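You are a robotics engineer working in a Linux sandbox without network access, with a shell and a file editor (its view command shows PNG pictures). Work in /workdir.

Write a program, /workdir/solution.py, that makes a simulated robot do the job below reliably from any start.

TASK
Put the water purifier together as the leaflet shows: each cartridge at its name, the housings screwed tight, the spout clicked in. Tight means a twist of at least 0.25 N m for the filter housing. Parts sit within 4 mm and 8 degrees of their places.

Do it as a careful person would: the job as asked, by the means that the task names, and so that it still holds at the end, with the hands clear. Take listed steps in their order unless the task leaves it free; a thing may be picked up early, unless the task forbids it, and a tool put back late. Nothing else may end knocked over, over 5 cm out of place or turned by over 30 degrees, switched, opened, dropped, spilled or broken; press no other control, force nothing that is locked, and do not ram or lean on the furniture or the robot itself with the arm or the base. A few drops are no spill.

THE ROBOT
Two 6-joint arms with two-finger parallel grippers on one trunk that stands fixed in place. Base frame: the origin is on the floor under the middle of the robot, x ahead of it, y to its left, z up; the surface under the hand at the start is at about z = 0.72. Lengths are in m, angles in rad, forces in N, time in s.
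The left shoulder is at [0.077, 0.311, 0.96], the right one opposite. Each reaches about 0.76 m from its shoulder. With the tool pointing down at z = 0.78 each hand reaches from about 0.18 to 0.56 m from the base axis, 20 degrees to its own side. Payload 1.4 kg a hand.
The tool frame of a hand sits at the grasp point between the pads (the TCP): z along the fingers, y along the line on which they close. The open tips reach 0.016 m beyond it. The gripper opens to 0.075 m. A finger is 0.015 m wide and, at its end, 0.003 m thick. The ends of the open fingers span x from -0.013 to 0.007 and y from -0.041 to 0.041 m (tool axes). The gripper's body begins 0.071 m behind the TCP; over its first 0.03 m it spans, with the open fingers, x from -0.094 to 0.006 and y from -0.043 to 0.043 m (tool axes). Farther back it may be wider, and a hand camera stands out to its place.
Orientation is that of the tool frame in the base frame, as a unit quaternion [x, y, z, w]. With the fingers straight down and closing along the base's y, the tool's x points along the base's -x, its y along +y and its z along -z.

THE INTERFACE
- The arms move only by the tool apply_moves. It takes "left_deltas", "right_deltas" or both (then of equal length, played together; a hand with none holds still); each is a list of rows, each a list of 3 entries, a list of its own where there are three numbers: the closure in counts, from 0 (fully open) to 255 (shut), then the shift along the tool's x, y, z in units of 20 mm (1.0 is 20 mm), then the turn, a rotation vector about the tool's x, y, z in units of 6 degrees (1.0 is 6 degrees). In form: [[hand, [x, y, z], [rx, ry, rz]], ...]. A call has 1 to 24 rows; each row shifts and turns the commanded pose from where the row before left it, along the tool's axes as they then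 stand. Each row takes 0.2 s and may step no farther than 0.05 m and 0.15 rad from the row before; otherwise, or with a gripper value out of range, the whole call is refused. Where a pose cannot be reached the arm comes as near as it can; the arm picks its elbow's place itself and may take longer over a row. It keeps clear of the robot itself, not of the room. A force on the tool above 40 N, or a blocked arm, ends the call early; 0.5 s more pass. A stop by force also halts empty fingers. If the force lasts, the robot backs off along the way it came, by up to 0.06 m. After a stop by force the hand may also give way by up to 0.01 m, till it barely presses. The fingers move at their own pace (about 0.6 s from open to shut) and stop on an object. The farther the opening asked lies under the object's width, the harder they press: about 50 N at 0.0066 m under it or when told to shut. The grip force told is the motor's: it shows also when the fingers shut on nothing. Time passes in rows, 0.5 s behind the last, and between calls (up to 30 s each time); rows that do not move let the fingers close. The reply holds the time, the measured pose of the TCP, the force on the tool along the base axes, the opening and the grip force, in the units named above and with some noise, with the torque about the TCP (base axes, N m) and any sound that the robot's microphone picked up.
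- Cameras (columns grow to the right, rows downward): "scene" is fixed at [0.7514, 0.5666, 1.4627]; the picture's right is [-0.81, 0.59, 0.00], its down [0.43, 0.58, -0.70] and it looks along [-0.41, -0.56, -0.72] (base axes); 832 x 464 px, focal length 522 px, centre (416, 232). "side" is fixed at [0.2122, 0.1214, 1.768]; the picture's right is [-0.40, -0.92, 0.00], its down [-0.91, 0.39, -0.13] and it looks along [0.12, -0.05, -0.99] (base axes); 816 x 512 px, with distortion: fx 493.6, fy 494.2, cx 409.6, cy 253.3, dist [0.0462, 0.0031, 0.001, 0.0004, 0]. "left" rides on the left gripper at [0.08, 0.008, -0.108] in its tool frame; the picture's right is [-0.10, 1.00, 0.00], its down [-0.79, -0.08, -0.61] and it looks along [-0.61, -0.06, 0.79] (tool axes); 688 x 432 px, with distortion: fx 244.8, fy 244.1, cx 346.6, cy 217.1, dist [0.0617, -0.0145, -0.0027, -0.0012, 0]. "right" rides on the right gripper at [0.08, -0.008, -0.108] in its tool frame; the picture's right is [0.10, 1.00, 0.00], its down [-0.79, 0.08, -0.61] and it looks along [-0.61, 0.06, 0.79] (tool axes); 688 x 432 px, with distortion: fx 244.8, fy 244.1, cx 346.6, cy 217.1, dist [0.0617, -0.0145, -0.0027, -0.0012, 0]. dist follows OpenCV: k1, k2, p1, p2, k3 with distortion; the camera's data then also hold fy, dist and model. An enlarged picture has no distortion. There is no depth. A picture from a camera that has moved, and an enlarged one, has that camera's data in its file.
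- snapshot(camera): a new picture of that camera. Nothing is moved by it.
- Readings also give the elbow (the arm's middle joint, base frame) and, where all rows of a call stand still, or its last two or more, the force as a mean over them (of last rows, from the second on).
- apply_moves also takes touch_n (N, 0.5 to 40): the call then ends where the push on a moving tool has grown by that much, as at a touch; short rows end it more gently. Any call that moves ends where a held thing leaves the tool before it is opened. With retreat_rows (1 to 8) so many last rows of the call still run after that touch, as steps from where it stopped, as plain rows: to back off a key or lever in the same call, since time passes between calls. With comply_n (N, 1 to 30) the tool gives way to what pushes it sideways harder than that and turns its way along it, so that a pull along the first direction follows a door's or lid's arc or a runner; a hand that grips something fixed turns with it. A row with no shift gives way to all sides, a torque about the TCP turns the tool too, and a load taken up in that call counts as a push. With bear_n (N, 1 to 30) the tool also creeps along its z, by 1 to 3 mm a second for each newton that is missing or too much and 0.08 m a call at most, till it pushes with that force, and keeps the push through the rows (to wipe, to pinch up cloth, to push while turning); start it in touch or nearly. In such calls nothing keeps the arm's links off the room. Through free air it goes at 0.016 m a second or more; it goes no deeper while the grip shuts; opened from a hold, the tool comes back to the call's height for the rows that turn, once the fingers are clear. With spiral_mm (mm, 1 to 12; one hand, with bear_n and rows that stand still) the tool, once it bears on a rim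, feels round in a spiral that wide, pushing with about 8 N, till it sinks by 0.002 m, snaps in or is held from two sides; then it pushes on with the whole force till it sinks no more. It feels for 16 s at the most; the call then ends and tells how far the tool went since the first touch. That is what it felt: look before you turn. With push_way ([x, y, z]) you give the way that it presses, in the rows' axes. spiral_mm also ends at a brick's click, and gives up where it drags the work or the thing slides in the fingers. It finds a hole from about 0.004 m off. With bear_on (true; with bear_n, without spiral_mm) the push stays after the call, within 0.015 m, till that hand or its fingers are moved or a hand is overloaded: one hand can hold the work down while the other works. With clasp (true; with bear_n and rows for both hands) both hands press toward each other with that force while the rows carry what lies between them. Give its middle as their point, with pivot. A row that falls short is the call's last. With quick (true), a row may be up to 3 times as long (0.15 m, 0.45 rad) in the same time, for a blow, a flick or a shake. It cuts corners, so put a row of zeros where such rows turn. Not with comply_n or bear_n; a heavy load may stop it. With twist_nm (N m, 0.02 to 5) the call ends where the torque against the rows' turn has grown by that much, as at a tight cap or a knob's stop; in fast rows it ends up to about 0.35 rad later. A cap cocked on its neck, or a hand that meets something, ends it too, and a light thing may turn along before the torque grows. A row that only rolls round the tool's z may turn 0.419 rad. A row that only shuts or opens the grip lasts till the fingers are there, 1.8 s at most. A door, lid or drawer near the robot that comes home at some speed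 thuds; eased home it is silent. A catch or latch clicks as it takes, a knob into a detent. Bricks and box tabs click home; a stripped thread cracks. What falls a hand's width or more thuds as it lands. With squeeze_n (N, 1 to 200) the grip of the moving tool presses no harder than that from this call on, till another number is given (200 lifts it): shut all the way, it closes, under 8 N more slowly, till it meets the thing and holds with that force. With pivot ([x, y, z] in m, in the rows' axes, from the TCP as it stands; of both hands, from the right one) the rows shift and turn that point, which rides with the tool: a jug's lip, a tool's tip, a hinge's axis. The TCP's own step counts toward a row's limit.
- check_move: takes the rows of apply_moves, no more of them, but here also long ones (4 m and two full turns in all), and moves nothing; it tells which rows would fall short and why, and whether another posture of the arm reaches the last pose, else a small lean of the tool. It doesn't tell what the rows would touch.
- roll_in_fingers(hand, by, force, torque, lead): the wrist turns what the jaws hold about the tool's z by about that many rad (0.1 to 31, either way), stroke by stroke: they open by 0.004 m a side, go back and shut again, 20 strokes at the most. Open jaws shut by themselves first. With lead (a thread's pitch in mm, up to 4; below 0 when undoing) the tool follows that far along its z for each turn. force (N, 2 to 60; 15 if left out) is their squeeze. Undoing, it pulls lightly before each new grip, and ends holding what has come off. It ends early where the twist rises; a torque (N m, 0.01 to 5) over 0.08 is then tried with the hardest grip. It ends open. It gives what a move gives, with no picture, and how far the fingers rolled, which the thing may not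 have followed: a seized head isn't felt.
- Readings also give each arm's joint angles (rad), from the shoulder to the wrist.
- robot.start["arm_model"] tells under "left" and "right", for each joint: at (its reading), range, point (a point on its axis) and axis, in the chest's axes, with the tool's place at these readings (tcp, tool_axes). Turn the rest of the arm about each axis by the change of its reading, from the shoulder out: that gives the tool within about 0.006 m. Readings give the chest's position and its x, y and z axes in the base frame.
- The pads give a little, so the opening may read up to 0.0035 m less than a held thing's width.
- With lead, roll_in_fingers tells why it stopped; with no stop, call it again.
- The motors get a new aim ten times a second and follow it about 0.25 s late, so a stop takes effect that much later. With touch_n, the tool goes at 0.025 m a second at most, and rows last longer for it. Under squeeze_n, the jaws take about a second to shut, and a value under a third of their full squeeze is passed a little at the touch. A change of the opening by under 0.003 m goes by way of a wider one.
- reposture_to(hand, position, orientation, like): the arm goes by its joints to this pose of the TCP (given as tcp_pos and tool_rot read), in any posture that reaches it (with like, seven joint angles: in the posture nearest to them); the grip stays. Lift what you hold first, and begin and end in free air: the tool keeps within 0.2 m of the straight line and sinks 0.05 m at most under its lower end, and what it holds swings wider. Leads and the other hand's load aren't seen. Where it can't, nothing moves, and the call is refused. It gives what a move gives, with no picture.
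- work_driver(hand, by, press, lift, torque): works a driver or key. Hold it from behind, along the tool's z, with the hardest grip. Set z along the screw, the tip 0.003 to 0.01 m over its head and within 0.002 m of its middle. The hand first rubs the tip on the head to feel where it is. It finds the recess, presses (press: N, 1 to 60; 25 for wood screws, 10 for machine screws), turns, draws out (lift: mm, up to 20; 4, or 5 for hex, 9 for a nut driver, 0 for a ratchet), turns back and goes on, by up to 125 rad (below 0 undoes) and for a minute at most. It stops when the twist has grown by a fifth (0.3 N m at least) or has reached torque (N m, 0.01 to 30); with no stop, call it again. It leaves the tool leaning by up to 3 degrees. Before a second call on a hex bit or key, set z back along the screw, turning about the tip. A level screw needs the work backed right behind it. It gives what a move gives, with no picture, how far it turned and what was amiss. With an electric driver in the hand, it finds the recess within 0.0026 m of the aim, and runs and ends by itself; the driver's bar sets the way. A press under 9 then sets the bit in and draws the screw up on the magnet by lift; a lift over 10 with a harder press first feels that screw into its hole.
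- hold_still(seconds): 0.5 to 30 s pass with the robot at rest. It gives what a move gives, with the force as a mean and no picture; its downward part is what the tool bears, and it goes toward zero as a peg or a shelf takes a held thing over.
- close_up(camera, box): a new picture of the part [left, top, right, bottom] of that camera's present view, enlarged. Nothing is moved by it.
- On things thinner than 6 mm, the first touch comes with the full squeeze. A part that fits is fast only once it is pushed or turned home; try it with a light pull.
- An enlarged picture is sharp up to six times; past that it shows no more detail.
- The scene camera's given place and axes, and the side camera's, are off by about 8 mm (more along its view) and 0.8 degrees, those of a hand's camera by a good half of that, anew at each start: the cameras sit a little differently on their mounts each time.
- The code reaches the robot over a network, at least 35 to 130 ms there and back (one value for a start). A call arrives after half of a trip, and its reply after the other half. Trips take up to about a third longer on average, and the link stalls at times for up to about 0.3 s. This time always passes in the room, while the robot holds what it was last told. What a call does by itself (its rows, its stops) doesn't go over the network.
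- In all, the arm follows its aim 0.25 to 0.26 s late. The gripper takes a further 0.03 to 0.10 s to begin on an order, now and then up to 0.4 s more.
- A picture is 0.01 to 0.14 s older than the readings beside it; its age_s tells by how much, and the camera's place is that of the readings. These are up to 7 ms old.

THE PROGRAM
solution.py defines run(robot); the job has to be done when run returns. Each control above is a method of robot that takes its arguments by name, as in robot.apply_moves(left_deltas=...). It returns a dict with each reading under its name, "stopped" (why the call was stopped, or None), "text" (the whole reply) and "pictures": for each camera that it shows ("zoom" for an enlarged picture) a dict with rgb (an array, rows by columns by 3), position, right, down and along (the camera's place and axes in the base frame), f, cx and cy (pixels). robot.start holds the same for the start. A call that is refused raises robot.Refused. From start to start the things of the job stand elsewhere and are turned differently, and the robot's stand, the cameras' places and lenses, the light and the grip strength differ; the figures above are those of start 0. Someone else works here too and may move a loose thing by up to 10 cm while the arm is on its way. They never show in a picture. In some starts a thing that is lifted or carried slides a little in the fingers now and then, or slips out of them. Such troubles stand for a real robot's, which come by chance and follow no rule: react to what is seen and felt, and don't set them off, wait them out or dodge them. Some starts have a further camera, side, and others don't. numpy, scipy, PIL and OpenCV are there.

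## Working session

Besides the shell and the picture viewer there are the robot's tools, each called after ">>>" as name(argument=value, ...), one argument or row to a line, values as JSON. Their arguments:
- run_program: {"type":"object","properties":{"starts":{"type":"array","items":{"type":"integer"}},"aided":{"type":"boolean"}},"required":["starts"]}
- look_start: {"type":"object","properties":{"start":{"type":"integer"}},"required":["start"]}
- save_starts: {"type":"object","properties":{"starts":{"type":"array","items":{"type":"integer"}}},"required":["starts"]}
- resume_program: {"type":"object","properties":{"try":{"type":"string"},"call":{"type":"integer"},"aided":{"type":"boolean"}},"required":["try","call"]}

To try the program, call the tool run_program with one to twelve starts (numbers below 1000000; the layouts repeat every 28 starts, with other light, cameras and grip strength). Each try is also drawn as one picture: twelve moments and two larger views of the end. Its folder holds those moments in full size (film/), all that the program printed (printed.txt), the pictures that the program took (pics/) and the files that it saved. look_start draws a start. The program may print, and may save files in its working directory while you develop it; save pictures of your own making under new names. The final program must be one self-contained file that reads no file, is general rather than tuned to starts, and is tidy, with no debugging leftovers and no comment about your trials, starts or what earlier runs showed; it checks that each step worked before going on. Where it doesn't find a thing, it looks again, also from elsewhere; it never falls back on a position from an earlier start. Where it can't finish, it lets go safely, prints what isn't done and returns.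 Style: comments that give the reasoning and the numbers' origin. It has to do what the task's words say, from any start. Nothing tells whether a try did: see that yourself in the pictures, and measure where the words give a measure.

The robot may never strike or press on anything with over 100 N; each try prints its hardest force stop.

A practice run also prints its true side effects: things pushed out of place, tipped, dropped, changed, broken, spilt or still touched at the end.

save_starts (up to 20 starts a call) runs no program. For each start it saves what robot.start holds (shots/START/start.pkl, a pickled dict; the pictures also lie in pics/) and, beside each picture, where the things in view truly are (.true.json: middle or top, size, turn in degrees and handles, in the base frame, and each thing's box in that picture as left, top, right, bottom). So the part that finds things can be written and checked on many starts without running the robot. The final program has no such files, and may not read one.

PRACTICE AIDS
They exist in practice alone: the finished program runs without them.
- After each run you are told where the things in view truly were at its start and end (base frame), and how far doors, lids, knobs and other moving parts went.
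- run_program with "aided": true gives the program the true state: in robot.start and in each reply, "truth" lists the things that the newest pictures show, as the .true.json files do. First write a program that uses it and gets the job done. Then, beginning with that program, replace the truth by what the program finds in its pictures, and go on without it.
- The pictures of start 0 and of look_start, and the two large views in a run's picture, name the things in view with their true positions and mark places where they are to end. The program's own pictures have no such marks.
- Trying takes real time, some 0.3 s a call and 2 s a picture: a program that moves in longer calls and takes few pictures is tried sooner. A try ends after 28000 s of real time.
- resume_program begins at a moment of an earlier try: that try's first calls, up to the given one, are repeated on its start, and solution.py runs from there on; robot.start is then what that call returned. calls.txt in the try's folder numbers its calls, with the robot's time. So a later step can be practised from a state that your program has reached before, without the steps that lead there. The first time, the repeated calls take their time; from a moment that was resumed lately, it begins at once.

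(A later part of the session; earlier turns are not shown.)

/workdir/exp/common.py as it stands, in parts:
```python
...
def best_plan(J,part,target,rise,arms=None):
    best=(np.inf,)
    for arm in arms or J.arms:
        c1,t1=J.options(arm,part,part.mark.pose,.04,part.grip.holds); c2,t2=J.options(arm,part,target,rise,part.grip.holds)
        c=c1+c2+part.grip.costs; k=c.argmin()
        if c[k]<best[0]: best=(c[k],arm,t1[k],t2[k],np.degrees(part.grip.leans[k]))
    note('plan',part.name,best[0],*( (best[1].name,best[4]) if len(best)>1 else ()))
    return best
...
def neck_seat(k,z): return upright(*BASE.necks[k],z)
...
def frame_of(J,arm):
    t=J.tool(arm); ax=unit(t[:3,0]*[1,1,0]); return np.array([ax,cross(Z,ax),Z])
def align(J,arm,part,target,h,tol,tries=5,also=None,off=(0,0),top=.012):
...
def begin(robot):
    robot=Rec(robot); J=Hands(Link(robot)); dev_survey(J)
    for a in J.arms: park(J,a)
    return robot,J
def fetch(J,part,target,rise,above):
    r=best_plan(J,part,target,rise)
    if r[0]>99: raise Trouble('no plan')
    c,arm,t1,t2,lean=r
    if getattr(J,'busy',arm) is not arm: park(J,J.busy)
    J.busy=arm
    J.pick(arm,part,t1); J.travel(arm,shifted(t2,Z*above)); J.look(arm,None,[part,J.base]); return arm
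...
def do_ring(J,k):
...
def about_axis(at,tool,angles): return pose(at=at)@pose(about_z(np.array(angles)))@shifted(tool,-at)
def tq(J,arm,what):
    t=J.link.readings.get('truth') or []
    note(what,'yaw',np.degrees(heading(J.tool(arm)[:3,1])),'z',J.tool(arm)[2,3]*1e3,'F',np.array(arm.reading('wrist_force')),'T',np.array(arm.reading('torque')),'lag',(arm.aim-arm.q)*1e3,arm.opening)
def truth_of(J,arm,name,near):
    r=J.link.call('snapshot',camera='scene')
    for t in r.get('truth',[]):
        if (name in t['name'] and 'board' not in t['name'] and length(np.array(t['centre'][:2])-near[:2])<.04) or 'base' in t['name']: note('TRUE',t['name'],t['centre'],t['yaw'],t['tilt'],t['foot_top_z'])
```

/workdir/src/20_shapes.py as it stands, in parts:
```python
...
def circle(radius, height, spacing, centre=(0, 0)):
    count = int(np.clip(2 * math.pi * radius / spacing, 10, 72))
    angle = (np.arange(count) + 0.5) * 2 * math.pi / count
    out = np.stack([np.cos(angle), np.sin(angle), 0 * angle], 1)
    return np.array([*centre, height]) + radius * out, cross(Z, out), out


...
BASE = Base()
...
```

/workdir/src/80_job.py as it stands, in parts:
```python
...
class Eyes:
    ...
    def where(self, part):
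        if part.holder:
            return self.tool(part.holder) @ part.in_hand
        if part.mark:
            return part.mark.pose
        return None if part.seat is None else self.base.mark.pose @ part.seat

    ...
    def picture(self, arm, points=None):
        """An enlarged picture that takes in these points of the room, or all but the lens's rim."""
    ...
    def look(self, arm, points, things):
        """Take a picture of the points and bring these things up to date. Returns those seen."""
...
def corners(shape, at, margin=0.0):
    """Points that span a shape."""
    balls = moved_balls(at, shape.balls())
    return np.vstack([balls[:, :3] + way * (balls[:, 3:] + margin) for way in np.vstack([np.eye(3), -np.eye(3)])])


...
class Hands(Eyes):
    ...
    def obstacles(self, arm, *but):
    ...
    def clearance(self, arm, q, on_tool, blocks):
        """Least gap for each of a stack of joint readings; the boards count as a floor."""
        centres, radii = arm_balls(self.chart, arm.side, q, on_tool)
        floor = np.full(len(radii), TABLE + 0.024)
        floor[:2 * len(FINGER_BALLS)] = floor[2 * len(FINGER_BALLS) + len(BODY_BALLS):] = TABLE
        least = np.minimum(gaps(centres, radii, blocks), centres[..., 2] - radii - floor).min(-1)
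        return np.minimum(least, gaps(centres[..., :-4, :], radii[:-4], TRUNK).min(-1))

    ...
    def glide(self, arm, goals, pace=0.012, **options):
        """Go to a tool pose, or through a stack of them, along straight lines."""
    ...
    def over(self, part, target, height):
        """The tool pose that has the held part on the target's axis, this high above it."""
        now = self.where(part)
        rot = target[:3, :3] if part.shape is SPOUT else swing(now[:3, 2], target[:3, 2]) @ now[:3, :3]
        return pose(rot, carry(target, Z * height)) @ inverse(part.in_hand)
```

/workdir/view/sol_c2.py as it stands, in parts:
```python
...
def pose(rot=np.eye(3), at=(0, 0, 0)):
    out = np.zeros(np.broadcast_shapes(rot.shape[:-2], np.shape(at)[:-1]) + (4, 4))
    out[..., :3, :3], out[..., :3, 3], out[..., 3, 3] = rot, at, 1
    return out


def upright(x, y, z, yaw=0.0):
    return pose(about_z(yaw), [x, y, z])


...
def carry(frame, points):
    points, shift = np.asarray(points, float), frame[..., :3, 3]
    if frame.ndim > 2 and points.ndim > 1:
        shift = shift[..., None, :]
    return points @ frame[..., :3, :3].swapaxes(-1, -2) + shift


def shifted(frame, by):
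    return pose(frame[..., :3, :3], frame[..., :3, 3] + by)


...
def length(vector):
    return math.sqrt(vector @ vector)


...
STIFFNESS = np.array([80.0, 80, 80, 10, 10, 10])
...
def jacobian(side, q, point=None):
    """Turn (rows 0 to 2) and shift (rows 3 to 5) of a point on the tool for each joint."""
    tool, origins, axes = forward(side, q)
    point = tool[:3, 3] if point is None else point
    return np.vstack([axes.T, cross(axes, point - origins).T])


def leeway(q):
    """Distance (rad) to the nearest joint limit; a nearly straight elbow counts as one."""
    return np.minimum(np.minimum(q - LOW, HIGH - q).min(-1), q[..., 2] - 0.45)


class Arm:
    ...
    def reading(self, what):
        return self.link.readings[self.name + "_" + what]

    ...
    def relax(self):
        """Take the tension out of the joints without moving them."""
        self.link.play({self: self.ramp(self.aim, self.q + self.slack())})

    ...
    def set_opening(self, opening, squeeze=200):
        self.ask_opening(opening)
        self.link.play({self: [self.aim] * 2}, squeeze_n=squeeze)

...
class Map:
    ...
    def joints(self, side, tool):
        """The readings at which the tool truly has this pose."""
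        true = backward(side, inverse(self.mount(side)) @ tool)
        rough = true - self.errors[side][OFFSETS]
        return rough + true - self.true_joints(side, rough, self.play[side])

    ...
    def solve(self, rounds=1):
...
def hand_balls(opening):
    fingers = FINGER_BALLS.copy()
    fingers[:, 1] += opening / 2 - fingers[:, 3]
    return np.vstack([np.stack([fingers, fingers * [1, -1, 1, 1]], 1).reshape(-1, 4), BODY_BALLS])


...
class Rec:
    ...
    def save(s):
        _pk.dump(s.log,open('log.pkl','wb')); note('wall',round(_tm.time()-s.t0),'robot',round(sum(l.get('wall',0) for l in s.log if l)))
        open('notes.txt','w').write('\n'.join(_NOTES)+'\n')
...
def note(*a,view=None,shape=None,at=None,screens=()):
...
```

```bash
cd /workdir && cat exp/common.py exp/p5.py exp/p6.py tools/harness.py tools/mk.sh
```

```text
def survey_poses(side):
    out=[]
    for az,r,z,tilt,yaw in ((25,.27,1.01,6,0),(0,.22,1.01,3,0),(-5,.40,1.0,12,-65),(-40,.27,1.01,5,0),(-35,.42,1.0,14,70)):
        a=math.radians(az)*side
        p=shoulder(side)*[1,1,0]+[r*math.cos(a),r*math.sin(a),z]
        R=about_z(a)@about_y(-math.radians(tilt))@hand_axes(math.radians(yaw)*side)
        out.append(backward(side,pose(R,p)))
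    return out if side>0 else out[::-1]
def dev_survey(J):
    import copy
    link=J.link; arms=J.arms; M=J.chart; P={a:survey_poses(a.side) for a in arms}; V=[]; T=list(link.readings['truth'])
    for k in range(5):
        paths={a:[P[a][k]] for a in arms}
        if k==0:
            for a in arms: paths[a].insert(0,a.q-[0,.17,0,-.1,0,0])
        aims={a:a.lead(paths[a],.04) for a in arms}
        link.play({a:v+v[-1:]*2 for a,v in aims.items()})
        V+=[J.picture(a) for a in arms]
    for side in (1,-1):
        own=[v for v in V if v.arm.side==side]; v=own[0]; m=copy.copy(v); m.image=np.mean([u.image for u in own],0); m.blurs={}
        F=Fingers(v.opening); s=m.fit(F,m.slide(F,inverse(v.mount),.012)[0],spread_of(.005,.008)); M.fingers[side]=(m,s)
        for u in own: u.hide_hand(s.pose,.0015)
    for v in V:
        s=search_base(v,M.camera(v))
        if s:
            if J.base.mark is None: J.base.mark=resting(BASE,M.camera(v)@s.pose,1)
            M.add(v,J.base.mark,s)
    M.solve(3)
    b=[t for t in T if 'base' in t['name']][0]; G=J.base.mark.pose@inverse(upright(*b['centre'][:2],TABLE,np.radians(b['yaw'])))
    for t in T:
        p=next((p for p in J.parts if p.name in t['name'] and not p.mark and 'board' not in t['name']),None)
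        if p and t['tilt']<10:
            c=np.array(t['centre']); yaw=np.radians(t['yaw'])
            if p.shape is SPOUT: c=c+about_z(yaw)@Y*.0255
            p.mark=resting(p.shape,G@upright(c[0],c[1],t['foot_top_z'][0],yaw),.003)
    for v in V:
        for p in J.parts:
            if p.mark and v.shows(v.pixels(carry(inverse(M.camera(v))@p.mark.pose,p.shape.middle))): J.observe(v,p)
        v.forget()
    M.solve(2)
    for p in J.parts:
        if p.mark: note(p.name,(inverse(G)@p.mark.pose)[:3,3],p.mark.pose[:3,2])
    J.G=G
def best_plan(J,part,target,rise,arms=None):
    best=(np.inf,)
    for arm in arms or J.arms:
        c1,t1=J.options(arm,part,part.mark.pose,.04,part.grip.holds); c2,t2=J.options(arm,part,target,rise,part.grip.holds)
        c=c1+c2+part.grip.costs; k=c.argmin()
        if c[k]<best[0]: best=(c[k],arm,t1[k],t2[k],np.degrees(part.grip.leans[k]))
    note('plan',part.name,best[0],*( (best[1].name,best[4]) if len(best)>1 else ()))
    return best
def park(J,arm): J.travel(arm,pose(hand_axes(.5*arm.side,.15),[.27,.42*arm.side,1.02]))
def neck_seat(k,z): return upright(*BASE.necks[k],z)
def hover(J,arm,part,target,h,n=2,also=()):
    for i in range(n):
        goal=J.over(part,target(),h)
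        if length(difference(goal,J.tool(arm))[3:])>.004: J.glide(arm,goal,.008,rest=2)
        J.settle(arm,goal,part.in_hand[:3,3],Z,.0004)
        J.look(arm,np.vstack([corners(part.shape,J.where(part),.01),carry(target(),circle(.09,0,1)[0])]),[part,J.base,*also])
        e=inverse(target())@J.where(part); note('HOVER',e[:3,3]*1e3,'tilt',np.degrees(e[:2,2]))
        if math.hypot(*e[:2,3])<.0005: break
def state(J,arm,part,target,what):
    e=inverse(target)@J.where(part); note(what,e[:3,3]*1e3,'tilt',np.degrees(e[:2,2]),'F',np.array(arm.reading('wrist_force')),'open',arm.opening)
def release(J,arm,part,at):
    arm.relax(); arm.set_opening(part.grip.width+.012); part.holder=None; part.mark=resting(part.shape,at,.003)
    J.glide(arm,J.tool(arm)@pose(at=-Z*part.grip.stand_off),.008,rest=2)
    J.look(arm,np.vstack([corners(part.shape,at,.01),carry(at,circle(.09,0,1)[0])]),[J.base,part])
    e=inverse(J.base.mark.pose)@part.mark.pose; note('RESULT',part.name,e[:3,3]*1e3,'tilt',np.degrees(e[:2,2]))

def trial(J,arm,part,target,entry,off,down,pace=.002,also=(),force=None):
    "one insertion try with a deliberate offset (x towards the camera, y along the fingers' line)"
    t=J.tool(arm); ax=unit(t[:3,0]*[1,1,0]); ay=cross(Z,ax); d=(off[0]*ax+off[1]*ay)*1e-3
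    tg=lambda:shifted(target(),d)
    goal=J.over(part,tg(),entry); J.glide(arm,goal,.006,rest=2); J.settle(arm,goal,part.in_hand[:3,3],Z,.0004)
    old=part.in_hand
    J.look(arm,np.vstack([corners(part.shape,J.where(part),.01),carry(target(),circle(.07,0,1)[0])]),[part,J.base,*also])
    goal=J.over(part,tg(),entry); J.settle(arm,goal,part.in_hand[:3,3],Z,.0004)
    def rel(): e=J.where(part)[:3,3]-target()[:3,3]; return np.array([e@ax,e@ay,e[2]])*1e3
    a=rel(); J.glide(arm,J.over(part,tg(),down),pace,rest=2,force=force); b=rel()
    note('TRIAL',off,'pivoted',np.degrees(difference(part.in_hand,old)[1]),'from',a,'to',b,'F',np.array(arm.reading('wrist_force')))
def frame_of(J,arm):
    t=J.tool(arm); ax=unit(t[:3,0]*[1,1,0]); return np.array([ax,cross(Z,ax),Z])
def align(J,arm,part,target,h,tol,tries=5,also=None,off=(0,0),top=.012):
    F=frame_of(J,arm); d=(off[0]*F[0]+off[1]*F[1])*1e-3
    for i in range(tries):
        goal=J.over(part,shifted(target(),d),h)
        if length(difference(goal,J.tool(arm))[3:])>.004: J.glide(arm,goal,.006,rest=2)
        J.settle(arm,goal,part.in_hand[:3,3],Z,tol*.7)
        J.look(arm,np.vstack([carry(target(),circle(.034,z,1)[0]) for z in (-.005,h+top)]),[part,*(also or [J.base])])
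        e=F@(J.where(part)[:3,3]-target()[:3,3]); note('ALIGN',e*1e3,'tilt',np.degrees(F[:2]@J.where(part)[:3,2]))
        if math.hypot(*(e[:2]-np.array(off)*1e-3))<tol and abs(e[2]-h)<.0022: break
    return e
def begin(robot):
    robot=Rec(robot); J=Hands(Link(robot)); dev_survey(J)
    for a in J.arms: park(J,a)
    return robot,J
def fetch(J,part,target,rise,above):
    r=best_plan(J,part,target,rise)
    if r[0]>99: raise Trouble('no plan')
    c,arm,t1,t2,lean=r
    if getattr(J,'busy',arm) is not arm: park(J,J.busy)
    J.busy=arm
    J.pick(arm,part,t1); J.travel(arm,shifted(t2,Z*above)); J.look(arm,None,[part,J.base]); return arm
def orbit(J,at,r=.034,up=.02,zs=(-.015,.005),yaws=range(-180,180,45),tilts=(20,0)):
    for arm in J.arms:
        for yaw in yaws:
            for tilt in tilts:
                g=pose(hand_axes(np.radians(yaw),np.radians(tilt)),at+Z*up); q=J.chart.joints(arm.side,g)
                if leeway(q)<.1 or J.clearance(arm,q[None],hand_balls(.075),J.obstacles(arm))[0]<.003: continue
                try: J.travel(arm,g,.075)
                except Trouble: continue
                J.picture(arm,np.vstack([at+circle(r,z,1)[0] for z in zs])); note('ORBIT',arm.name,yaw,tilt); break
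        park(J,arm)

def do_ring(J,k):
    part=J.parts[k]; seat=lambda:J.base.mark.pose@neck_seat(k,.03); rim=lambda:J.base.mark.pose@neck_seat(k,.044)
    arm=fetch(J,part,shifted(rim(),Z*.002),.04,.025)
    e=align(J,arm,part,rim,.003,.0003); F=frame_of(J,arm)
    arm.set_opening(.064); part.holder=None; part.mark=resting(RING,seat(),.003)
    ok=J.look(arm,np.vstack([carry(rim(),circle(.034,z,1)[0]) for z in (-.015,.012)]),[J.base,part])
    note('DROP',k,e*1e3,'->',part in ok,F@(part.mark.pose[:3,3]-seat()[:3,3])*1e3,np.degrees(F[:2]@part.mark.pose[:3,2]))
    part.mark=None; part.seat=neck_seat(k,.03)
    J.glide(arm,J.tool(arm)@pose(at=-Z*.03),.01)
def push_in(J,part,entry,depth,also,top,tol=.0004):
    seat=lambda:shifted(entry(),-Z*depth)
    arm=fetch(J,part,seat(),depth+.02,depth+.02); F=frame_of(J,arm)
    J.look(arm,np.vstack([corners(part.shape,J.where(part),.005),carry(entry(),circle(.04,0,1)[0])]),[part,*also])
    for t in range(3):
        e=align(J,arm,part,entry,.003,tol,also=also,top=top)
        J.glide(arm,J.over(part,seat(),-.001),.003,rest=2); d=F@(J.where(part)[:3,3]-seat()[:3,3])
        note('PUSH',part.name,e*1e3,'->',d*1e3,np.array(arm.reading('wrist_force')))
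        if d[2]<.003: break
    arm.relax(); arm.set_opening(part.grip.width+.012); part.holder=None; part.mark=resting(part.shape,seat(),.003)
    J.glide(arm,J.tool(arm)@pose(at=-Z*part.grip.stand_off),.008,rest=2)
    ok=J.look(arm,np.vstack([corners(part.shape,seat(),.01),carry(entry(),circle(.04,0,1)[0])]),[*also,part])
    note('RESULT',part.name,part in ok,F@(part.mark.pose[:3,3]-seat()[:3,3])*1e3,np.degrees(F[:2]@part.mark.pose[:3,2]))
def do_cart(J,k): push_in(J,J.parts[3+k],lambda:J.base.mark.pose@neck_seat(k,.05),.019,[J.base],.04,.0006)
def do_plug(J,k): push_in(J,J.parts[6+k],lambda:J.parts[3+k].mark.pose@pose(at=Z*.1),.0115,[J.parts[3+k]],.03)
def about_axis(at,tool,angles): return pose(at=at)@pose(about_z(np.array(angles)))@shifted(tool,-at)
def tq(J,arm,what):
    t=J.link.readings.get('truth') or []
    note(what,'yaw',np.degrees(heading(J.tool(arm)[:3,1])),'z',J.tool(arm)[2,3]*1e3,'F',np.array(arm.reading('wrist_force')),'T',np.array(arm.reading('torque')),'lag',(arm.aim-arm.q)*1e3,arm.opening)
def truth_of(J,arm,name,near):
    r=J.link.call('snapshot',camera='scene')
    for t in r.get('truth',[]):
        if (name in t['name'] and 'board' not in t['name'] and length(np.array(t['centre'][:2])-near[:2])<.04) or 'base' in t['name']: note('TRUE',t['name'],t['centre'],t['yaw'],t['tilt'],t['foot_top_z'])
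def run(robot):
    robot,J=begin(robot)
    try:
        checkpoint(J,'survey')
        for name,f in (('rings',do_ring),('carts',do_cart),('plugs',do_plug)):
            for k in range(3):
                try: f(J,k)
                except Trouble as t:
                    note('TROUBLE',name,k,str(t))
                    if any(p.holder for p in J.parts): return
            checkpoint(J,name)
    finally: robot.save()
def run(robot):
    J=restore('/workdir/runs/021_start6/ck_plugs.pkl',robot); robot=J.link.robot
    try:
        k=2; part=J.parts[10]; entry=lambda:J.base.mark.pose@neck_seat(k,.044)
        for p in J.parts[9:12]: best_plan(J,p,shifted(entry(),-Z*.005),.115)
        arm=fetch(J,part,shifted(entry(),-Z*.005),.115,.125); F=frame_of(J,arm)
        J.look(arm,None,[part,J.base,J.parts[3+k]])
        g=J.over(part,entry(),.108); J.glide(arm,g,.01,rest=2); J.settle(arm,g,part.in_hand[:3,3],Z,.001)
        J.glide(arm,J.over(part,entry(),.02),.008,rest=2)
        J.look(arm,np.vstack([corners(part.shape,J.where(part),.005),carry(entry(),circle(.04,0,1)[0])]),[part,J.base])
        e=align(J,arm,part,entry,.004,.0004,top=.13)
        checkpoint(J,'hover')
        J.glide(arm,J.over(part,entry(),-.010),.003,rest=2); note('PUSH',e*1e3,F@(J.where(part)[:3,3]-entry()[:3,3])*1e3); tq(J,arm,'down')
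        J.look(arm,np.vstack([corners(part.shape,J.where(part),.005),carry(entry(),circle(.04,0,1)[0])]),[part,J.base]); note('IS',F@(J.where(part)[:3,3]-entry()[:3,3])*1e3)
        truth_of(J,arm,'housing',entry()[:3,3]); checkpoint(J,'down')
        A=entry()[:3,3]; an=np.radians(np.arange(-120,121,10)); q=J.chart.joints(arm.side,about_axis(A,J.tool(arm),an)); note('leeway',leeway(q))
        for i in range(3):
            J.glide(arm,about_axis(A,J.tool(arm),np.radians([-7.5,-15])),.01,force=-3*Z); tq(J,arm,'turn')
        truth_of(J,arm,'housing',entry()[:3,3])
    finally: robot.save()
# ---- development harness (not part of the final program)
import pickle as _pk, time as _tm, io as _io, os as _os
np.set_printoptions(precision=2,suppress=True,linewidth=200)
def _strip(r):
    r=dict(r)
    if r.get('pictures'): r['pictures']={k:{a:b for a,b in c.items() if a!='rgb'} for k,c in r['pictures'].items()}
    return r
_REC=[None]; _NOTES=[]
class Rec:
    def __init__(s,robot,skip=0):
        s._r=robot; s.start=robot.start; s.Refused=robot.Refused; s.log=[None]*skip+[dict(n=skip,name='start',res=_strip(robot.start))]; s.t0=_tm.time(); _REC[0]=s
    def __getattr__(s,name):
        if name.startswith('_'): raise AttributeError(name)
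        def f(**k):
            t=_tm.time()
            try: r=getattr(s._r,name)(**k)
            except s.Refused as e:
                s.log.append(dict(n=len(s.log),name=name,args=k,refused=str(e))); raise
            s.log.append(dict(n=len(s.log),name=name,args=k,res=_strip(r),wall=_tm.time()-t,t=t-s.t0))
            if r.get('stopped'): note('STOPPED',name,r['stopped'])
            if 'heard' in r.get('text','') or 'sound' in r.get('text',''): note('SOUND',[l for l in r['text'].split('\n') if 'heard' in l or 'sound' in l])
            return r
        return f
    def save(s):
        _pk.dump(s.log,open('log.pkl','wb')); note('wall',round(_tm.time()-s.t0),'robot',round(sum(l.get('wall',0) for l in s.log if l)))
        open('notes.txt','w').write('\n'.join(_NOTES)+'\n')
def _fmt(a):
    if isinstance(a,(tuple,list)): return '('+' '.join(map(_fmt,a))+')'
    if isinstance(a,(float,np.floating)): return '%.4g'%a
    if isinstance(a,np.ndarray): return np.array2string(a,precision=3 if abs(a).max(initial=0)<1 else 1,suppress_small=True).replace('\n','')
    return str(a)
def note(*a,view=None,shape=None,at=None,screens=()):
    n=len(_REC[0].log)-1 if _REC[0] else 0
    _NOTES.append('%d '%n+' '.join(map(_fmt,a)))
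    if not _REC[0]: print(_NOTES[-1])
    if view is not None and _REC[0]:
        if not hasattr(view,'dbg'): view.dbg=np.clip(np.exp(view.image[...,::-1])-12,0,255).astype(np.uint8).copy(); view.dbgn=n
        own,px,ac,st=view.outline(shape,at,screens)
        if len(px):
            off,ok=view.find_edges(px,ac,st,2); ok&=abs(off)<1.2
            for p,k in zip(px,ok): cv2.circle(view.dbg,tuple((p*8).round().astype(int).tolist()),8,(0,255,0) if k else (255,0,255),-1,cv2.LINE_AA,3)
        cv2.imwrite('fit_%04d.jpg'%view.dbgn,view.dbg)
def _named(): return {k:v for k,v in globals().items() if isinstance(v,type) and v.__module__==Rec.__module__ or isinstance(v,(Lathe,Base,Grip))}|{'C'+k:v for k,v in CARTRIDGES.items()}
def checkpoint(job,name):
    names={id(v):k for k,v in _named().items()}; link=job.link
    class P(_pk.Pickler):
        def persistent_id(s,o):
            if o is link: return 'LINK'
            if isinstance(o,np.ndarray) and o.size>50000: return 'NONE'
            return names.get(id(o))
    n=len(_REC[0].log)-1
    with open('ck_%s.pkl'%name,'wb') as f: P(f).dump((job,n))
    note('CHECKPOINT',name,n)
def restore(path,robot):
    link=Link(robot); named=_named()|{'LINK':link,'NONE':None}
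    class U(_pk.Unpickler):
        def persistent_load(s,k): return named[k]
    job,n=U(open(path,'rb')).load(); link.robot=Rec(robot,n) if hasattr(robot,'apply_moves') else robot
    return job
#!/bin/sh
cd /workdir; cat src/*.py tools/harness.py exp/common.py exp/$1.py > solution.py; python3 -m py_compile solution.py
```

```bash
cd /workdir && cat > exp/p7.py <<'EOF'
def yaw_range(J,arm,part,A,tool):
    an=np.radians(np.arange(-200,201,5)); q=J.chart.joints(arm.side,about_axis(A,tool,an))
    blocks=[(f,s) for f,s in J.obstacles(arm,part) if s[0] or length(f[:2,3]-A[:2])>.008]
    ok=(leeway(q)>.1)&(J.clearance(arm,q,hand_balls(.064),blocks)>.002)
    i=j=40
    while i>0 and ok[i-1]: i-=1
    while j<80 and ok[j+1]: j+=1
    return an[i],an[j]
def do_housing(J,k):
    entry=lambda:J.base.mark.pose@neck_seat(k,.044)
    hs=[p for p in J.parts[9:12] if p.mark]; part=min(hs,key=lambda p:best_plan(J,p,shifted(entry(),-Z*.005),.04)[0])
    arm=fetch(J,part,shifted(entry(),-Z*.005),.04,.04); F=frame_of(J,arm)
    J.look(arm,np.vstack([corners(part.shape,J.where(part),.005),carry(entry(),circle(.06,0,1)[0])]),[part,J.base])
    e=align(J,arm,part,entry,.004,.0005,top=.06,tries=3)
    J.glide(arm,J.over(part,entry(),-.010),.003,rest=2); note('PUSH',e*1e3,F@(J.where(part)[:3,3]-entry()[:3,3])*1e3); tq(J,arm,'down')
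    A=entry()[:3,3]; truth_of(J,arm,'housing',A)
    tool=J.tool(arm); lo,hi=yaw_range(J,arm,part,A,tool); note('RANGE',np.degrees(lo),np.degrees(hi)); at=0; total=0; over=0
    base=abs(np.array(arm.reading('torque'))[2]); 
    for s in range(12):
        n=max(1,round((at-lo)/np.radians(30))); seq=np.linspace(at,lo,n+1)
        for a,b in zip(seq,seq[1:]):
            t=shifted(tool,Z*(J.tool(arm)[2,3]-tool[2,3]-.0003))
            J.glide(arm,about_axis(A,t,np.linspace(a,b,4)[1:]),.01,force=-3*Z); total+=a-b
            lag=(arm.aim-arm.q); w=np.linalg.solve(jacobian(arm.side,arm.q,A).T,lag*STIFFNESS)
            tq(J,arm,'turn %d'%np.degrees(total)); note('   wrench',w)
            if abs(w[2])>.45 or abs(arm.reading('torque')[2])>.45: over+=1; truth_of(J,arm,'housing',A)
            if over>=3: break
        truth_of(J,arm,'housing',A)
        if over>=3 or total>25: break
        arm.relax(); arm.set_opening(.064)
        t=shifted(tool,Z*(J.tool(arm)[2,3]-tool[2,3]))
        J.glide(arm,about_axis(A,t,np.linspace(lo,hi,12)[1:]),.02,rest=2); at=hi
        arm.set_opening(0,30); note('regrip',arm.opening)
    arm.relax(); arm.set_opening(.066); part.holder=None; part.seat=neck_seat(k,.035)
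    J.glide(arm,J.tool(arm)@pose(at=-Z*.06),.01); truth_of(J,arm,'housing',A)
    J.look(arm,None,[J.base]); J.picture(arm,carry(entry(),circle(.04,0,1)[0]))
def do_spout(J):
    part=J.parts[12]
    for dy in (0,30,-30,60,-60,90,-90,120,-120,150,-150,180):
        entry=lambda:J.base.mark.pose@upright(*BASE.socket,.05,np.radians(dy))
        if best_plan(J,part,shifted(entry(),-Z*.019),.04)[0]<9: break
    note('DY',dy)
    arm=fetch(J,part,shifted(entry(),-Z*.019),.04,.04); F=frame_of(J,arm)
    J.look(arm,np.vstack([corners(part.shape,J.where(part),.005),carry(entry(),circle(.06,0,1)[0])]),[part,J.base])
    e=align(J,arm,part,entry,.003,.0004,top=.07,tries=4)
    for f in (0,4,8,12,16,22):
        J.glide(arm,J.over(part,entry(),-.02),.003,rest=3,force=-f*Z); d=F@(J.where(part)[:3,3]-entry()[:3,3]); note('PUSH',f,e*1e3,d*1e3); tq(J,arm,'down')
        note(J.link.readings['text'][-300:].replace('\n','|'))
        if 'click' in J.link.readings['text']: break
    truth_of(J,arm,'spout',J.where(part)[:3,3]-J.where(part)[:3,1]*.0255)
    J.look(arm,np.vstack([corners(part.shape,J.where(part),.005),carry(entry(),circle(.06,0,1)[0])]),[part,J.base]); note('IS',F@(J.where(part)[:3,3]-entry()[:3,3])*1e3)
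    J.glide(arm,J.over(part,entry(),-.012),.003,rest=3); note('PULL',F@(J.where(part)[:3,3]-entry()[:3,3])*1e3); tq(J,arm,'pull')
    arm.relax()
    J.glide(arm,about_axis(entry()[:3,3],J.tool(arm),[.1,.2]),.005,rest=3); tq(J,arm,'swivel')
    arm.relax(); arm.set_opening(.03); J.glide(arm,J.tool(arm)@pose(at=-Z*.075),.01)
    truth_of(J,arm,'spout',entry()[:3,3]-entry()[:3,1]*.0255)
def run(robot):
    robot,J=begin(robot)
    try:
        for f in (lambda:do_ring(J,0),lambda:do_housing(J,0),lambda:do_spout(J)):
            try: f()
            except Trouble as t:
                note('TROUBLE',str(t))
                for p in J.parts:
                    if p.holder: a=p.holder; a.set_opening(.075); p.holder=None; J.glide(a,J.tool(a)@pose(at=-Z*.06),.01)
    finally: robot.save()
EOF
tools/mk.sh p7 && echo ok
```

```text
ok
```

>>> run_program(
  starts=[0,6,11,7],
  aided=true,
)

```text
start 0: the program ran to its end; ended at 154 s after 109 calls; force stops 0; side effects: none; picture: runs/023_start0/film.png
truly, at the start (base frame, m): purifier base middle [0.357, -0.06, 0.745], turned 26.0 degrees; seal ring middle [0.363, 0.251, 0.738], turned -95.0 degrees; sediment cartridge middle [0.405, 0.445, 0.77], turned -48.0 degrees; end plug middle [0.236, 0.099, 0.733], turned -8.0 degrees; seal ring middle [0.453, 0.243, 0.738], turned -95.0 degrees; carbon cartridge middle [0.482, 0.387, 0.778], turned -22.0 degrees; end plug middle [0.568, 0.024, 0.733], turned -44.0 degrees; seal ring middle [0.542, 0.235, 0.738], turned -95.0 degrees; mineral cartridge middle [0.265, 0.344, 0.77], turned -43.0 degrees; end plug middle [0.477, 0.115, 0.733], turned -111.0 degrees; filter housing middle [0.33, -0.253, 0.794], turned -94.0 degrees; filter housing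 middle [0.435, -0.271, 0.794], turned -74.0 degrees; filter housing middle [0.592, -0.192, 0.786], turned -177.0 degrees; purifier spout middle [0.315, -0.342, 0.834], turned -94.0 degrees; housing board middle [0.417, -0.299, 0.736], turned -94.0 degrees; side rail middle [0.44, 0.611, 0.742], turned 0.0 degrees
truly, at the end (base frame, m): purifier base middle [0.357, -0.06, 0.745], turned 26.0 degrees; seal ring middle [0.266, -0.097, 0.752], turned -142.0 degrees; sediment cartridge middle [0.405, 0.445, 0.77], turned -48.0 degrees; end plug middle [0.236, 0.099, 0.733], turned -8.0 degrees; seal ring middle [0.453, 0.243, 0.738], turned -95.0 degrees; carbon cartridge middle [0.482, 0.387, 0.778], turned -22.0 degrees; end plug middle [0.568, 0.024, 0.733], turned -44.0 degrees; seal ring middle [0.542, 0.235, 0.738], turned -95.0 degrees; mineral cartridge middle [0.265, 0.344, 0.77], turned -43.0 degrees; end plug middle [0.477, 0.115, 0.733], turned -111.0 degrees; filter housing middle [0.265, -0.097, 0.828], turned 170.0 degrees; filter housing middle [0.435, -0.271, 0.794], turned -74.0 degrees; filter housing middle [0.592, -0.192, 0.786], turned -177.0 degrees; purifier spout middle [0.315, -0.342, 0.834], turned -94.0 degrees; housing board middle [0.417, -0.299, 0.736], turned -94.0 degrees; tea packet middle [0.43, -0.59, 0.731], turned -82.0 degrees

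start 6: the program ran to its end; ended at 220 s after 133 calls; force stops 0; side effects: none; picture: runs/023_start6/film.png
truly, at the start (base frame, m): purifier base middle [0.468, 0.067, 0.745], turned -90.0 degrees; seal ring middle [0.377, 0.275, 0.738], turned -89.0 degrees; sediment cartridge middle [0.452, 0.495, 0.77], turned 42.0 degrees; end plug middle [0.247, 0.293, 0.733], turned 101.0 degrees; seal ring middle [0.467, 0.277, 0.738], turned -89.0 degrees; carbon cartridge middle [0.548, 0.506, 0.77], turned 141.0 degrees; end plug middle [0.579, 0.157, 0.733], turned -110.0 degrees; seal ring middle [0.557, 0.279, 0.738], turned -89.0 degrees; mineral cartridge middle [0.269, 0.425, 0.77], turned -68.0 degrees; end plug middle [0.304, 0.516, 0.733], turned -122.0 degrees; filter housing middle [0.244, -0.18, 0.786], turned 117.0 degrees; filter housing middle [0.338, -0.118, 0.786], turned 17.0 degrees; filter housing middle [0.463, -0.28, 0.794], turned 176.0 degrees; purifier spout middle [0.38, -0.334, 0.834], turned -88.0 degrees; cartridge board middle [0.466, 0.341, 0.731], turned -89.0 degrees; housing board middle [0.477, -0.281, 0.736], turned -88.0 degrees
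truly, at the end (base frame, m): purifier base middle [0.468, 0.068, 0.745], turned -90.0 degrees; seal ring middle [0.476, 0.166, 0.752], turned -103.0 degrees; sediment cartridge middle [0.452, 0.495, 0.77], turned 42.0 degrees; end plug middle [0.247, 0.293, 0.733], turned 101.0 degrees; seal ring middle [0.467, 0.277, 0.738], turned -89.0 degrees; carbon cartridge middle [0.548, 0.506, 0.77], turned 141.0 degrees; end plug middle [0.579, 0.157, 0.733], turned -110.0 degrees; seal ring middle [0.557, 0.279, 0.738], turned -89.0 degrees; mineral cartridge middle [0.269, 0.425, 0.77], turned -68.0 degrees; end plug middle [0.304, 0.516, 0.733], turned -122.0 degrees; filter housing middle [0.244, -0.18, 0.786], turned 117.0 degrees; filter housing middle [0.476, 0.166, 0.828], turned -13.0 degrees; filter housing middle [0.463, -0.28, 0.794], turned 176.0 degrees; purifier spout middle [0.386, -0.067, 0.746], turned -154.0 degrees; housing board middle [0.477, -0.281, 0.736], turned -88.0 degrees; water purifier leaflet middle [0.738, 0.095, 0.853], turned -90.0 degrees

start 11: the program ran to its end; ended at 156 s after 93 calls; force stops 0; side effects: none; picture: runs/023_start11/film.png
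truly, at the start (base frame, m): purifier base middle [0.417, -0.14, 0.745], turned -103.0 degrees; seal ring middle [0.273, 0.086, 0.738], turned -87.0 degrees; sediment cartridge middle [0.54, 0.324, 0.77], turned 155.0 degrees; end plug middle [0.266, -0.121, 0.733], turned -67.0 degrees; seal ring middle [0.363, 0.091, 0.738], turned -87.0 degrees; carbon cartridge middle [0.59, 0.189, 0.77], turned 169.0 degrees; end plug middle [0.199, -0.031, 0.733], turned -62.0 degrees; seal ring middle [0.453, 0.095, 0.738], turned -87.0 degrees; mineral cartridge middle [0.31, 0.3, 0.77], turned -85.0 degrees; end plug middle [0.211, 0.112, 0.733], turned -1.0 degrees; filter housing middle [0.216, -0.289, 0.786], turned -97.0 degrees; filter housing middle [0.371, -0.383, 0.794], turned -26.0 degrees; filter housing middle [0.396, -0.477, 0.794], turned 39.0 degrees; purifier spout middle [0.273, -0.496, 0.834], turned -92.0 degrees; housing board middle [0.373, -0.449, 0.736], turned -92.0 degrees; cartridge board middle [0.36, 0.155, 0.731], turned -87.0 degrees
truly, at the end (base frame, m): purifier base middle [0.416, -0.14, 0.745], turned -103.0 degrees; seal ring middle [0.446, -0.047, 0.752], turned -130.0 degrees; sediment cartridge middle [0.54, 0.324, 0.77], turned 155.0 degrees; end plug middle [0.266, -0.121, 0.733], turned -67.0 degrees; seal ring middle [0.358, 0.091, 0.738], turned -88.0 degrees; carbon cartridge middle [0.59, 0.189, 0.77], turned 169.0 degrees; end plug middle [0.199, -0.031, 0.733], turned -62.0 degrees; seal ring middle [0.448, 0.093, 0.738], turned -88.0 degrees; mineral cartridge middle [0.31, 0.3, 0.77], turned -85.0 degrees; end plug middle [0.211, 0.112, 0.733], turned -1.0 degrees; filter housing middle [0.216, -0.289, 0.786],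 turned -97.0 degrees; filter housing middle [0.371, -0.383, 0.794], turned -26.0 degrees; filter housing middle [0.396, -0.477, 0.794], turned 39.0 degrees; purifier spout middle [0.396, -0.259, 0.853], turned -105.0 degrees; side rail middle [0.39, 0.461, 0.742], turned 0.0 degrees; side rail middle [0.39, 0.515, 0.742], turned 0.0 degrees

start 7: the program ran to its end; ended at 139 s after 84 calls; force stops 0; side effects: wf bowl0 is still touched; wf bowl2 is still touched; picture: runs/023_start7/film.png
truly, at the start (base frame, m): purifier base middle [0.405, -0.059, 0.745], turned -93.0 degrees; seal ring middle [0.287, 0.155, 0.738], turned -90.0 degrees; sediment cartridge middle [0.344, 0.377, 0.77], turned -95.0 degrees; end plug middle [0.251, -0.056, 0.733], turned -115.0 degrees; seal ring middle [0.375, 0.156, 0.738], turned -90.0 degrees; carbon cartridge middle [0.502, 0.309, 0.778], turned 40.0 degrees; end plug middle [0.208, 0.014, 0.732], turned 129.0 degrees; seal ring middle [0.465, 0.156, 0.738], turned -90.0 degrees; mineral cartridge middle [0.221, 0.074, 0.738], turned 82.0 degrees; end plug middle [0.383, 0.254, 0.741], turned 70.0 degrees; filter housing middle [0.269, -0.331, 0.794], turned -134.0 degrees; filter housing middle [0.392, -0.302, 0.794], turned 141.0 degrees; filter housing middle [0.5, -0.372, 0.794], turned 89.0 degrees; purifier spout middle [0.297, -0.447, 0.834], turned -84.0 degrees; cartridge board middle [0.375, 0.22, 0.731], turned -90.0 degrees; housing board middle [0.389, -0.387, 0.736], turned -84.0 degrees
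truly, at the end (base frame, m): purifier base middle [0.364, -0.419, 0.817], turned 20.0 degrees; seal ring middle [0.274, -0.444, 0.847], turned -1.0 degrees; sediment cartridge middle [0.344, 0.377, 0.77], turned -95.0 degrees; end plug middle [0.251, -0.056, 0.733], turned -115.0 degrees; seal ring middle [0.376, 0.157, 0.738], turned -90.0 degrees; carbon cartridge middle [0.503, 0.31, 0.778], turned 40.0 degrees; end plug middle [0.208, 0.014, 0.732], turned 129.0 degrees; seal ring middle [0.466, 0.157, 0.738], turned -90.0 degrees; mineral cartridge middle [0.221, 0.074, 0.738], turned 82.0 degrees; end plug middle [0.384, 0.255, 0.741], turned 70.0 degrees; filter housing middle [0.22, -0.344, 0.787], turned -107.0 degrees; filter housing middle [0.421, -0.502, 0.754], turned 13.0 degrees; filter housing middle [0.291, -0.444, 0.92], turned 81.0 degrees; purifier spout middle [0.291, -0.495, 0.835], turned -102.0 degrees; housing board middle [0.386, -0.445, 0.736], turned -89.0 degrees; side rail middle [0.39, 0.511, 0.742], turned 0.0 degrees
```

```bash
cd /workdir && for s in 0 7; do echo == $s; grep -v -E "pulse|observe|surprise|settle|travel" runs/023_start$s/notes.txt | sed -n '12,200p' | cut -c1-230; done
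```

```text
== 0
15 housing [ 0.592 -0.193  0.719] [0.001 0.003 1.   ]
15 spout [ 0.343 -0.345  0.732] [-0.028  0.002  1.   ]
17 plan seal ring 0.5309 left 20
22 gripped 0.0547 50.4 [ 3.  -5.9  3.4  2.4 -0.6 -1.7]
25 held seal ring (0.94 110 [  7.2  -7.4 -11.5  -1.6   0.7  -0.2])
35 held seal ring (0.98 125 [ 0.7 -3.1 -1.  -0.5 -0.   0.1])
35 ALIGN [-0.9  0.6  2.5] tilt [ 0.876 -0.573]
44 held seal ring (0.98 121 [-0.52   0.705  0.689  0.131  0.438  0.154])
44 ALIGN [0.3 1.3 2.4] tilt [ 0.618 -0.788]
49 held seal ring (0.98 125 [ 1.2  1.6 -1.8  0.2 -0.3 -0. ])
49 ALIGN [ 0.3 -1.4  2.5] tilt [ 0.594 -0.009]
58 held seal ring (0.97 124 [-0.196 -0.714  0.366 -0.065  0.076  0.138])
58 ALIGN [0.5 0.9 2.4] tilt [ 0.555 -0.608]
62 held seal ring (0.98 123 [ 0.058 -0.035 -0.091 -0.093 -0.019 -0.166])
62 ALIGN [ 0.1 -0.4  2.6] tilt [ 0.645 -0.252]
64 DROP 0 [ 0.1 -0.4  2.6] -> True [ 0.095 -0.269  0.126] [-0.444 -0.26 ]
65 plan housing 0.9878 left 40
65 plan housing 2.102 left 60
65 plan housing 3.309 left 75
65 plan housing 0.9878 left 40
73 gripped 0.0507 27.8 [-4.4  1.8 -2.8  0.8 -0.3 -0.9]
76 held housing (0.9 118 [-1.5  4.4  5.  -0.9  1.2  0.2])
77 held housing (0.86 119 [  0.4 -15.4  -1.2  -0.3   0.   -1.2])
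86 held housing (0.81 91 [-0.3 11.   1.1  0.2 -0.1 -2.4])
86 ALIGN [ 2.2 -2.4  6.6] tilt [-0.858  0.722]
95 held housing (0.81 92 [-0.4  0.9  1.4  0.4  0.2 -0.2])
95 ALIGN [-0.1  1.4  3.9] tilt [0.118 0.143]
98 held housing (0.81 91 [ 0.089 -0.681 -0.315 -0.222  0.213  0.124])
98 ALIGN [ 0.3 -0.2  3.7] tilt [0.031 0.427]
99 PUSH [ 0.3 -0.2  3.7] [ 0.6 -1.5 -2.1]
99 down yaw 9.498 z 862.6 F [-1.7  4.  10.6] T [ 0.26 -0.17  0.03] lag [ -1.2  44.2  25.7 -46.3 -13.3   2.6] 0.0504
100 TRUE purifier base (0.357 -0.06 0.745) 26 0 (0.72 0.77)
100 TRUE filter housing (0.265 -0.097 0.828) -110 0 (0.762 0.895)
100 RANGE -80 110
101 turn 26 yaw -17.09 z 863.1 F [-3.7  4.   4.4] T [ 0.05 -0.12  0.11] lag [ -6.9  42.5  -7.2  39.1  -2.8 -17.2] 0.0504
101    wrench [  3.8   3.4  -2.   11.3 -10.6  -3.2]
102 TRUE purifier base (0.357 -0.06 0.745) 26 0 (0.72 0.77)
102 TRUE filter housing (0.265 -0.097 0.828) -136 0 (0.762 0.894)
103 turn 53 yaw -43.97 z 863.7 F [-5.6  5.5  3.3] T [-0.06 -0.27  0.1 ] lag [ -7.3  41.3  -8.   22.2   4.3 -13.6] 0.0504
103    wrench [  4.1   4.2  -2.7  13.6 -11.1  -2. ]
104 TRUE purifier base (0.357 -0.06 0.745) 26 0 (0.72 0.77)
104 TRUE filter housing (0.265 -0.097 0.828) -163 0 (0.762 0.894)
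105 turn 80 yaw -70.87 z 863.7 F [-6.1  6.9  2.2] T [-0.35 -0.22  0.11] lag [  0.7  41.3 -15.3   6.5  37.2 -12.2] 0.0504
105    wrench [  7.3   6.4  -4.2  20.5 -21.6   1.5]
106 TRUE purifier base (0.357 -0.06 0.745) 26 0 (0.72 0.77)
106 TRUE filter housing (0.265 -0.097 0.828) 170 0 (0.762 0.894)
107 TRUE purifier base (0.357 -0.06 0.745) 26 0 (0.72 0.77)
107 TRUE filter housing (0.265 -0.097 0.828) 170 0 (0.762 0.894)
109 TROUBLE a place is out of reach
109 plan spout inf
109 plan spout inf
109 plan spout inf
109 plan spout inf
109 plan spout inf
109 plan spout inf
109 plan spout inf
109 plan spout inf
109 plan spout inf
109 plan spout inf
109 plan spout inf
109 plan spout inf
109 DY 180
109 plan spout inf
109 TROUBLE no plan
109 wall 325 robot 273
== 7
17 plan seal ring 0.509 right 20
22 gripped 0.054 45.3 [12.7 -6.1 -0.3  1.8  4.1  2.4]
25 held seal ring (0.81 102 [ -2.3 -11.4   2.8  -3.3   0.2  -0.3])
33 held seal ring (0.92 119 [-1.2  5.2  1.9  0.2  0.  -0. ])
33 ALIGN [0.2 1.7 1.9] tilt [-0.271 -0.803]
36 held seal ring (0.93 120 [ 0.5  1.3 -0.6  0.2 -0.2 -0.1])
36 ALIGN [0.4 0.2 2.1] tilt [-0.327 -0.457]
39 held seal ring (0.98 126 [-0.31   0.015  0.614 -0.272  0.085  0.233])
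39 ALIGN [-0.2  0.1  2.2] tilt [-0.247 -0.444]
41 DROP 0 [-0.2  0.1  2.2] -> True [0.155 0.136 0.531] [-0.412 -0.229]
42 plan housing 0.3362 right 20
42 plan housing 0.2686 right 20
42 plan housing 0.2618 right 20
42 plan housing 0.2618 right 20
49 gripped 0.0507 27.3 [13.7 -1.5  0.1 -0.1 -0.3 -0.8]
52 held housing (0.82 105 [ -4.6 -18.4   5.4   0.5   1.4  -1.2])
53 held housing (0.76 102 [-1.4 -0.4  1.6  0.   0.1 -0.2])
57 held housing (0.75 85 [-1.7 20.1  1.9  0.6 -0.2 -2.3])
57 ALIGN [ 1.3 -0.3  5.7] tilt [-1.1  0.2]
62 held housing (0.78 89 [-0.35  -0.835  0.146 -0.206 -0.089 -0.268])
62 ALIGN [-0.5  0.   5.9] tilt [-0.768  0.136]
71 held housing (0.74 84 [-0.1  5.3  0.2  0.9  0.3  0.4])
71 ALIGN [ 1.3 -0.2  3. ] tilt [-0.499  0.053]
72 PUSH [ 1.3 -0.2  3. ] [ 0.8 -0.8 -2.1]
72 down yaw 131.4 z 864 F [ 2.2  2.2 11.9] T [-0.16  0.18  0.01] lag [ -1.5  35.7  42.7 -55.4  -1.1   1. ] 0.0507
73 TRUE purifier base (0.405 -0.059 0.745) -93 0 (0.72 0.77)
73 TRUE filter housing (0.419 0.039 0.828) 121 0 (0.762 0.894)
73 RANGE -90 90
74 turn 29 yaw 102 z 864.2 F [-3.7 -3.8  3.8] T [-0.13  0.07  0.11] lag [ 4.9 44.  -9.6 19.9  8.8 24.1] 0.0507
74    wrench [-6.2  5.7 -0.8 15.8 18.2  0.5]
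75 TRUE purifier base (0.405 -0.059 0.745) -93 0 (0.72 0.77)
75 TRUE filter housing (0.419 0.039 0.828) 92 0 (0.762 0.894)
76 turn 59 yaw 72.29 z 863.9 F [-3.8 -5.1  2. ] T [-0.41  0.25  0.09] lag [  3.1  50.7 -25.8  29.2  -0.1  28.1] 0.0507
76    wrench [-11.5  10.6  -2.1  28.6  33.6   6.2]
77 TRUE purifier base (0.405 -0.059 0.745) -93 0 (0.72 0.77)
77 TRUE filter housing (0.419 0.038 0.828) 62 0 (0.762 0.894)
78 turn 90 yaw 41.99 z 863.7 F [-7.3 -7.   2. ] T [-0.04  0.07  0.1 ] lag [ 0.4 41.3 -8.3  5.3 -1.6 21.6] 0.0507
78    wrench [-10.1   9.   -1.9  25.3  29.4   5.4]
79 TRUE purifier base (0.405 -0.059 0.745) -93 0 (0.72 0.77)
79 TRUE filter housing (0.419 0.039 0.828) 32 0 (0.762 0.894)
80 TRUE purifier base (0.405 -0.059 0.745) -93 0 (0.72 0.77)
80 TRUE filter housing (0.419 0.039 0.828) 32 0 (0.762 0.894)
82 TROUBLE a place is out of reach
82 plan spout 0.3061 right 20
82 DY 0
82 plan spout 0.3061 right 20
84 TROUBLE the spout is not where it was
84 wall 310 robot 260
```

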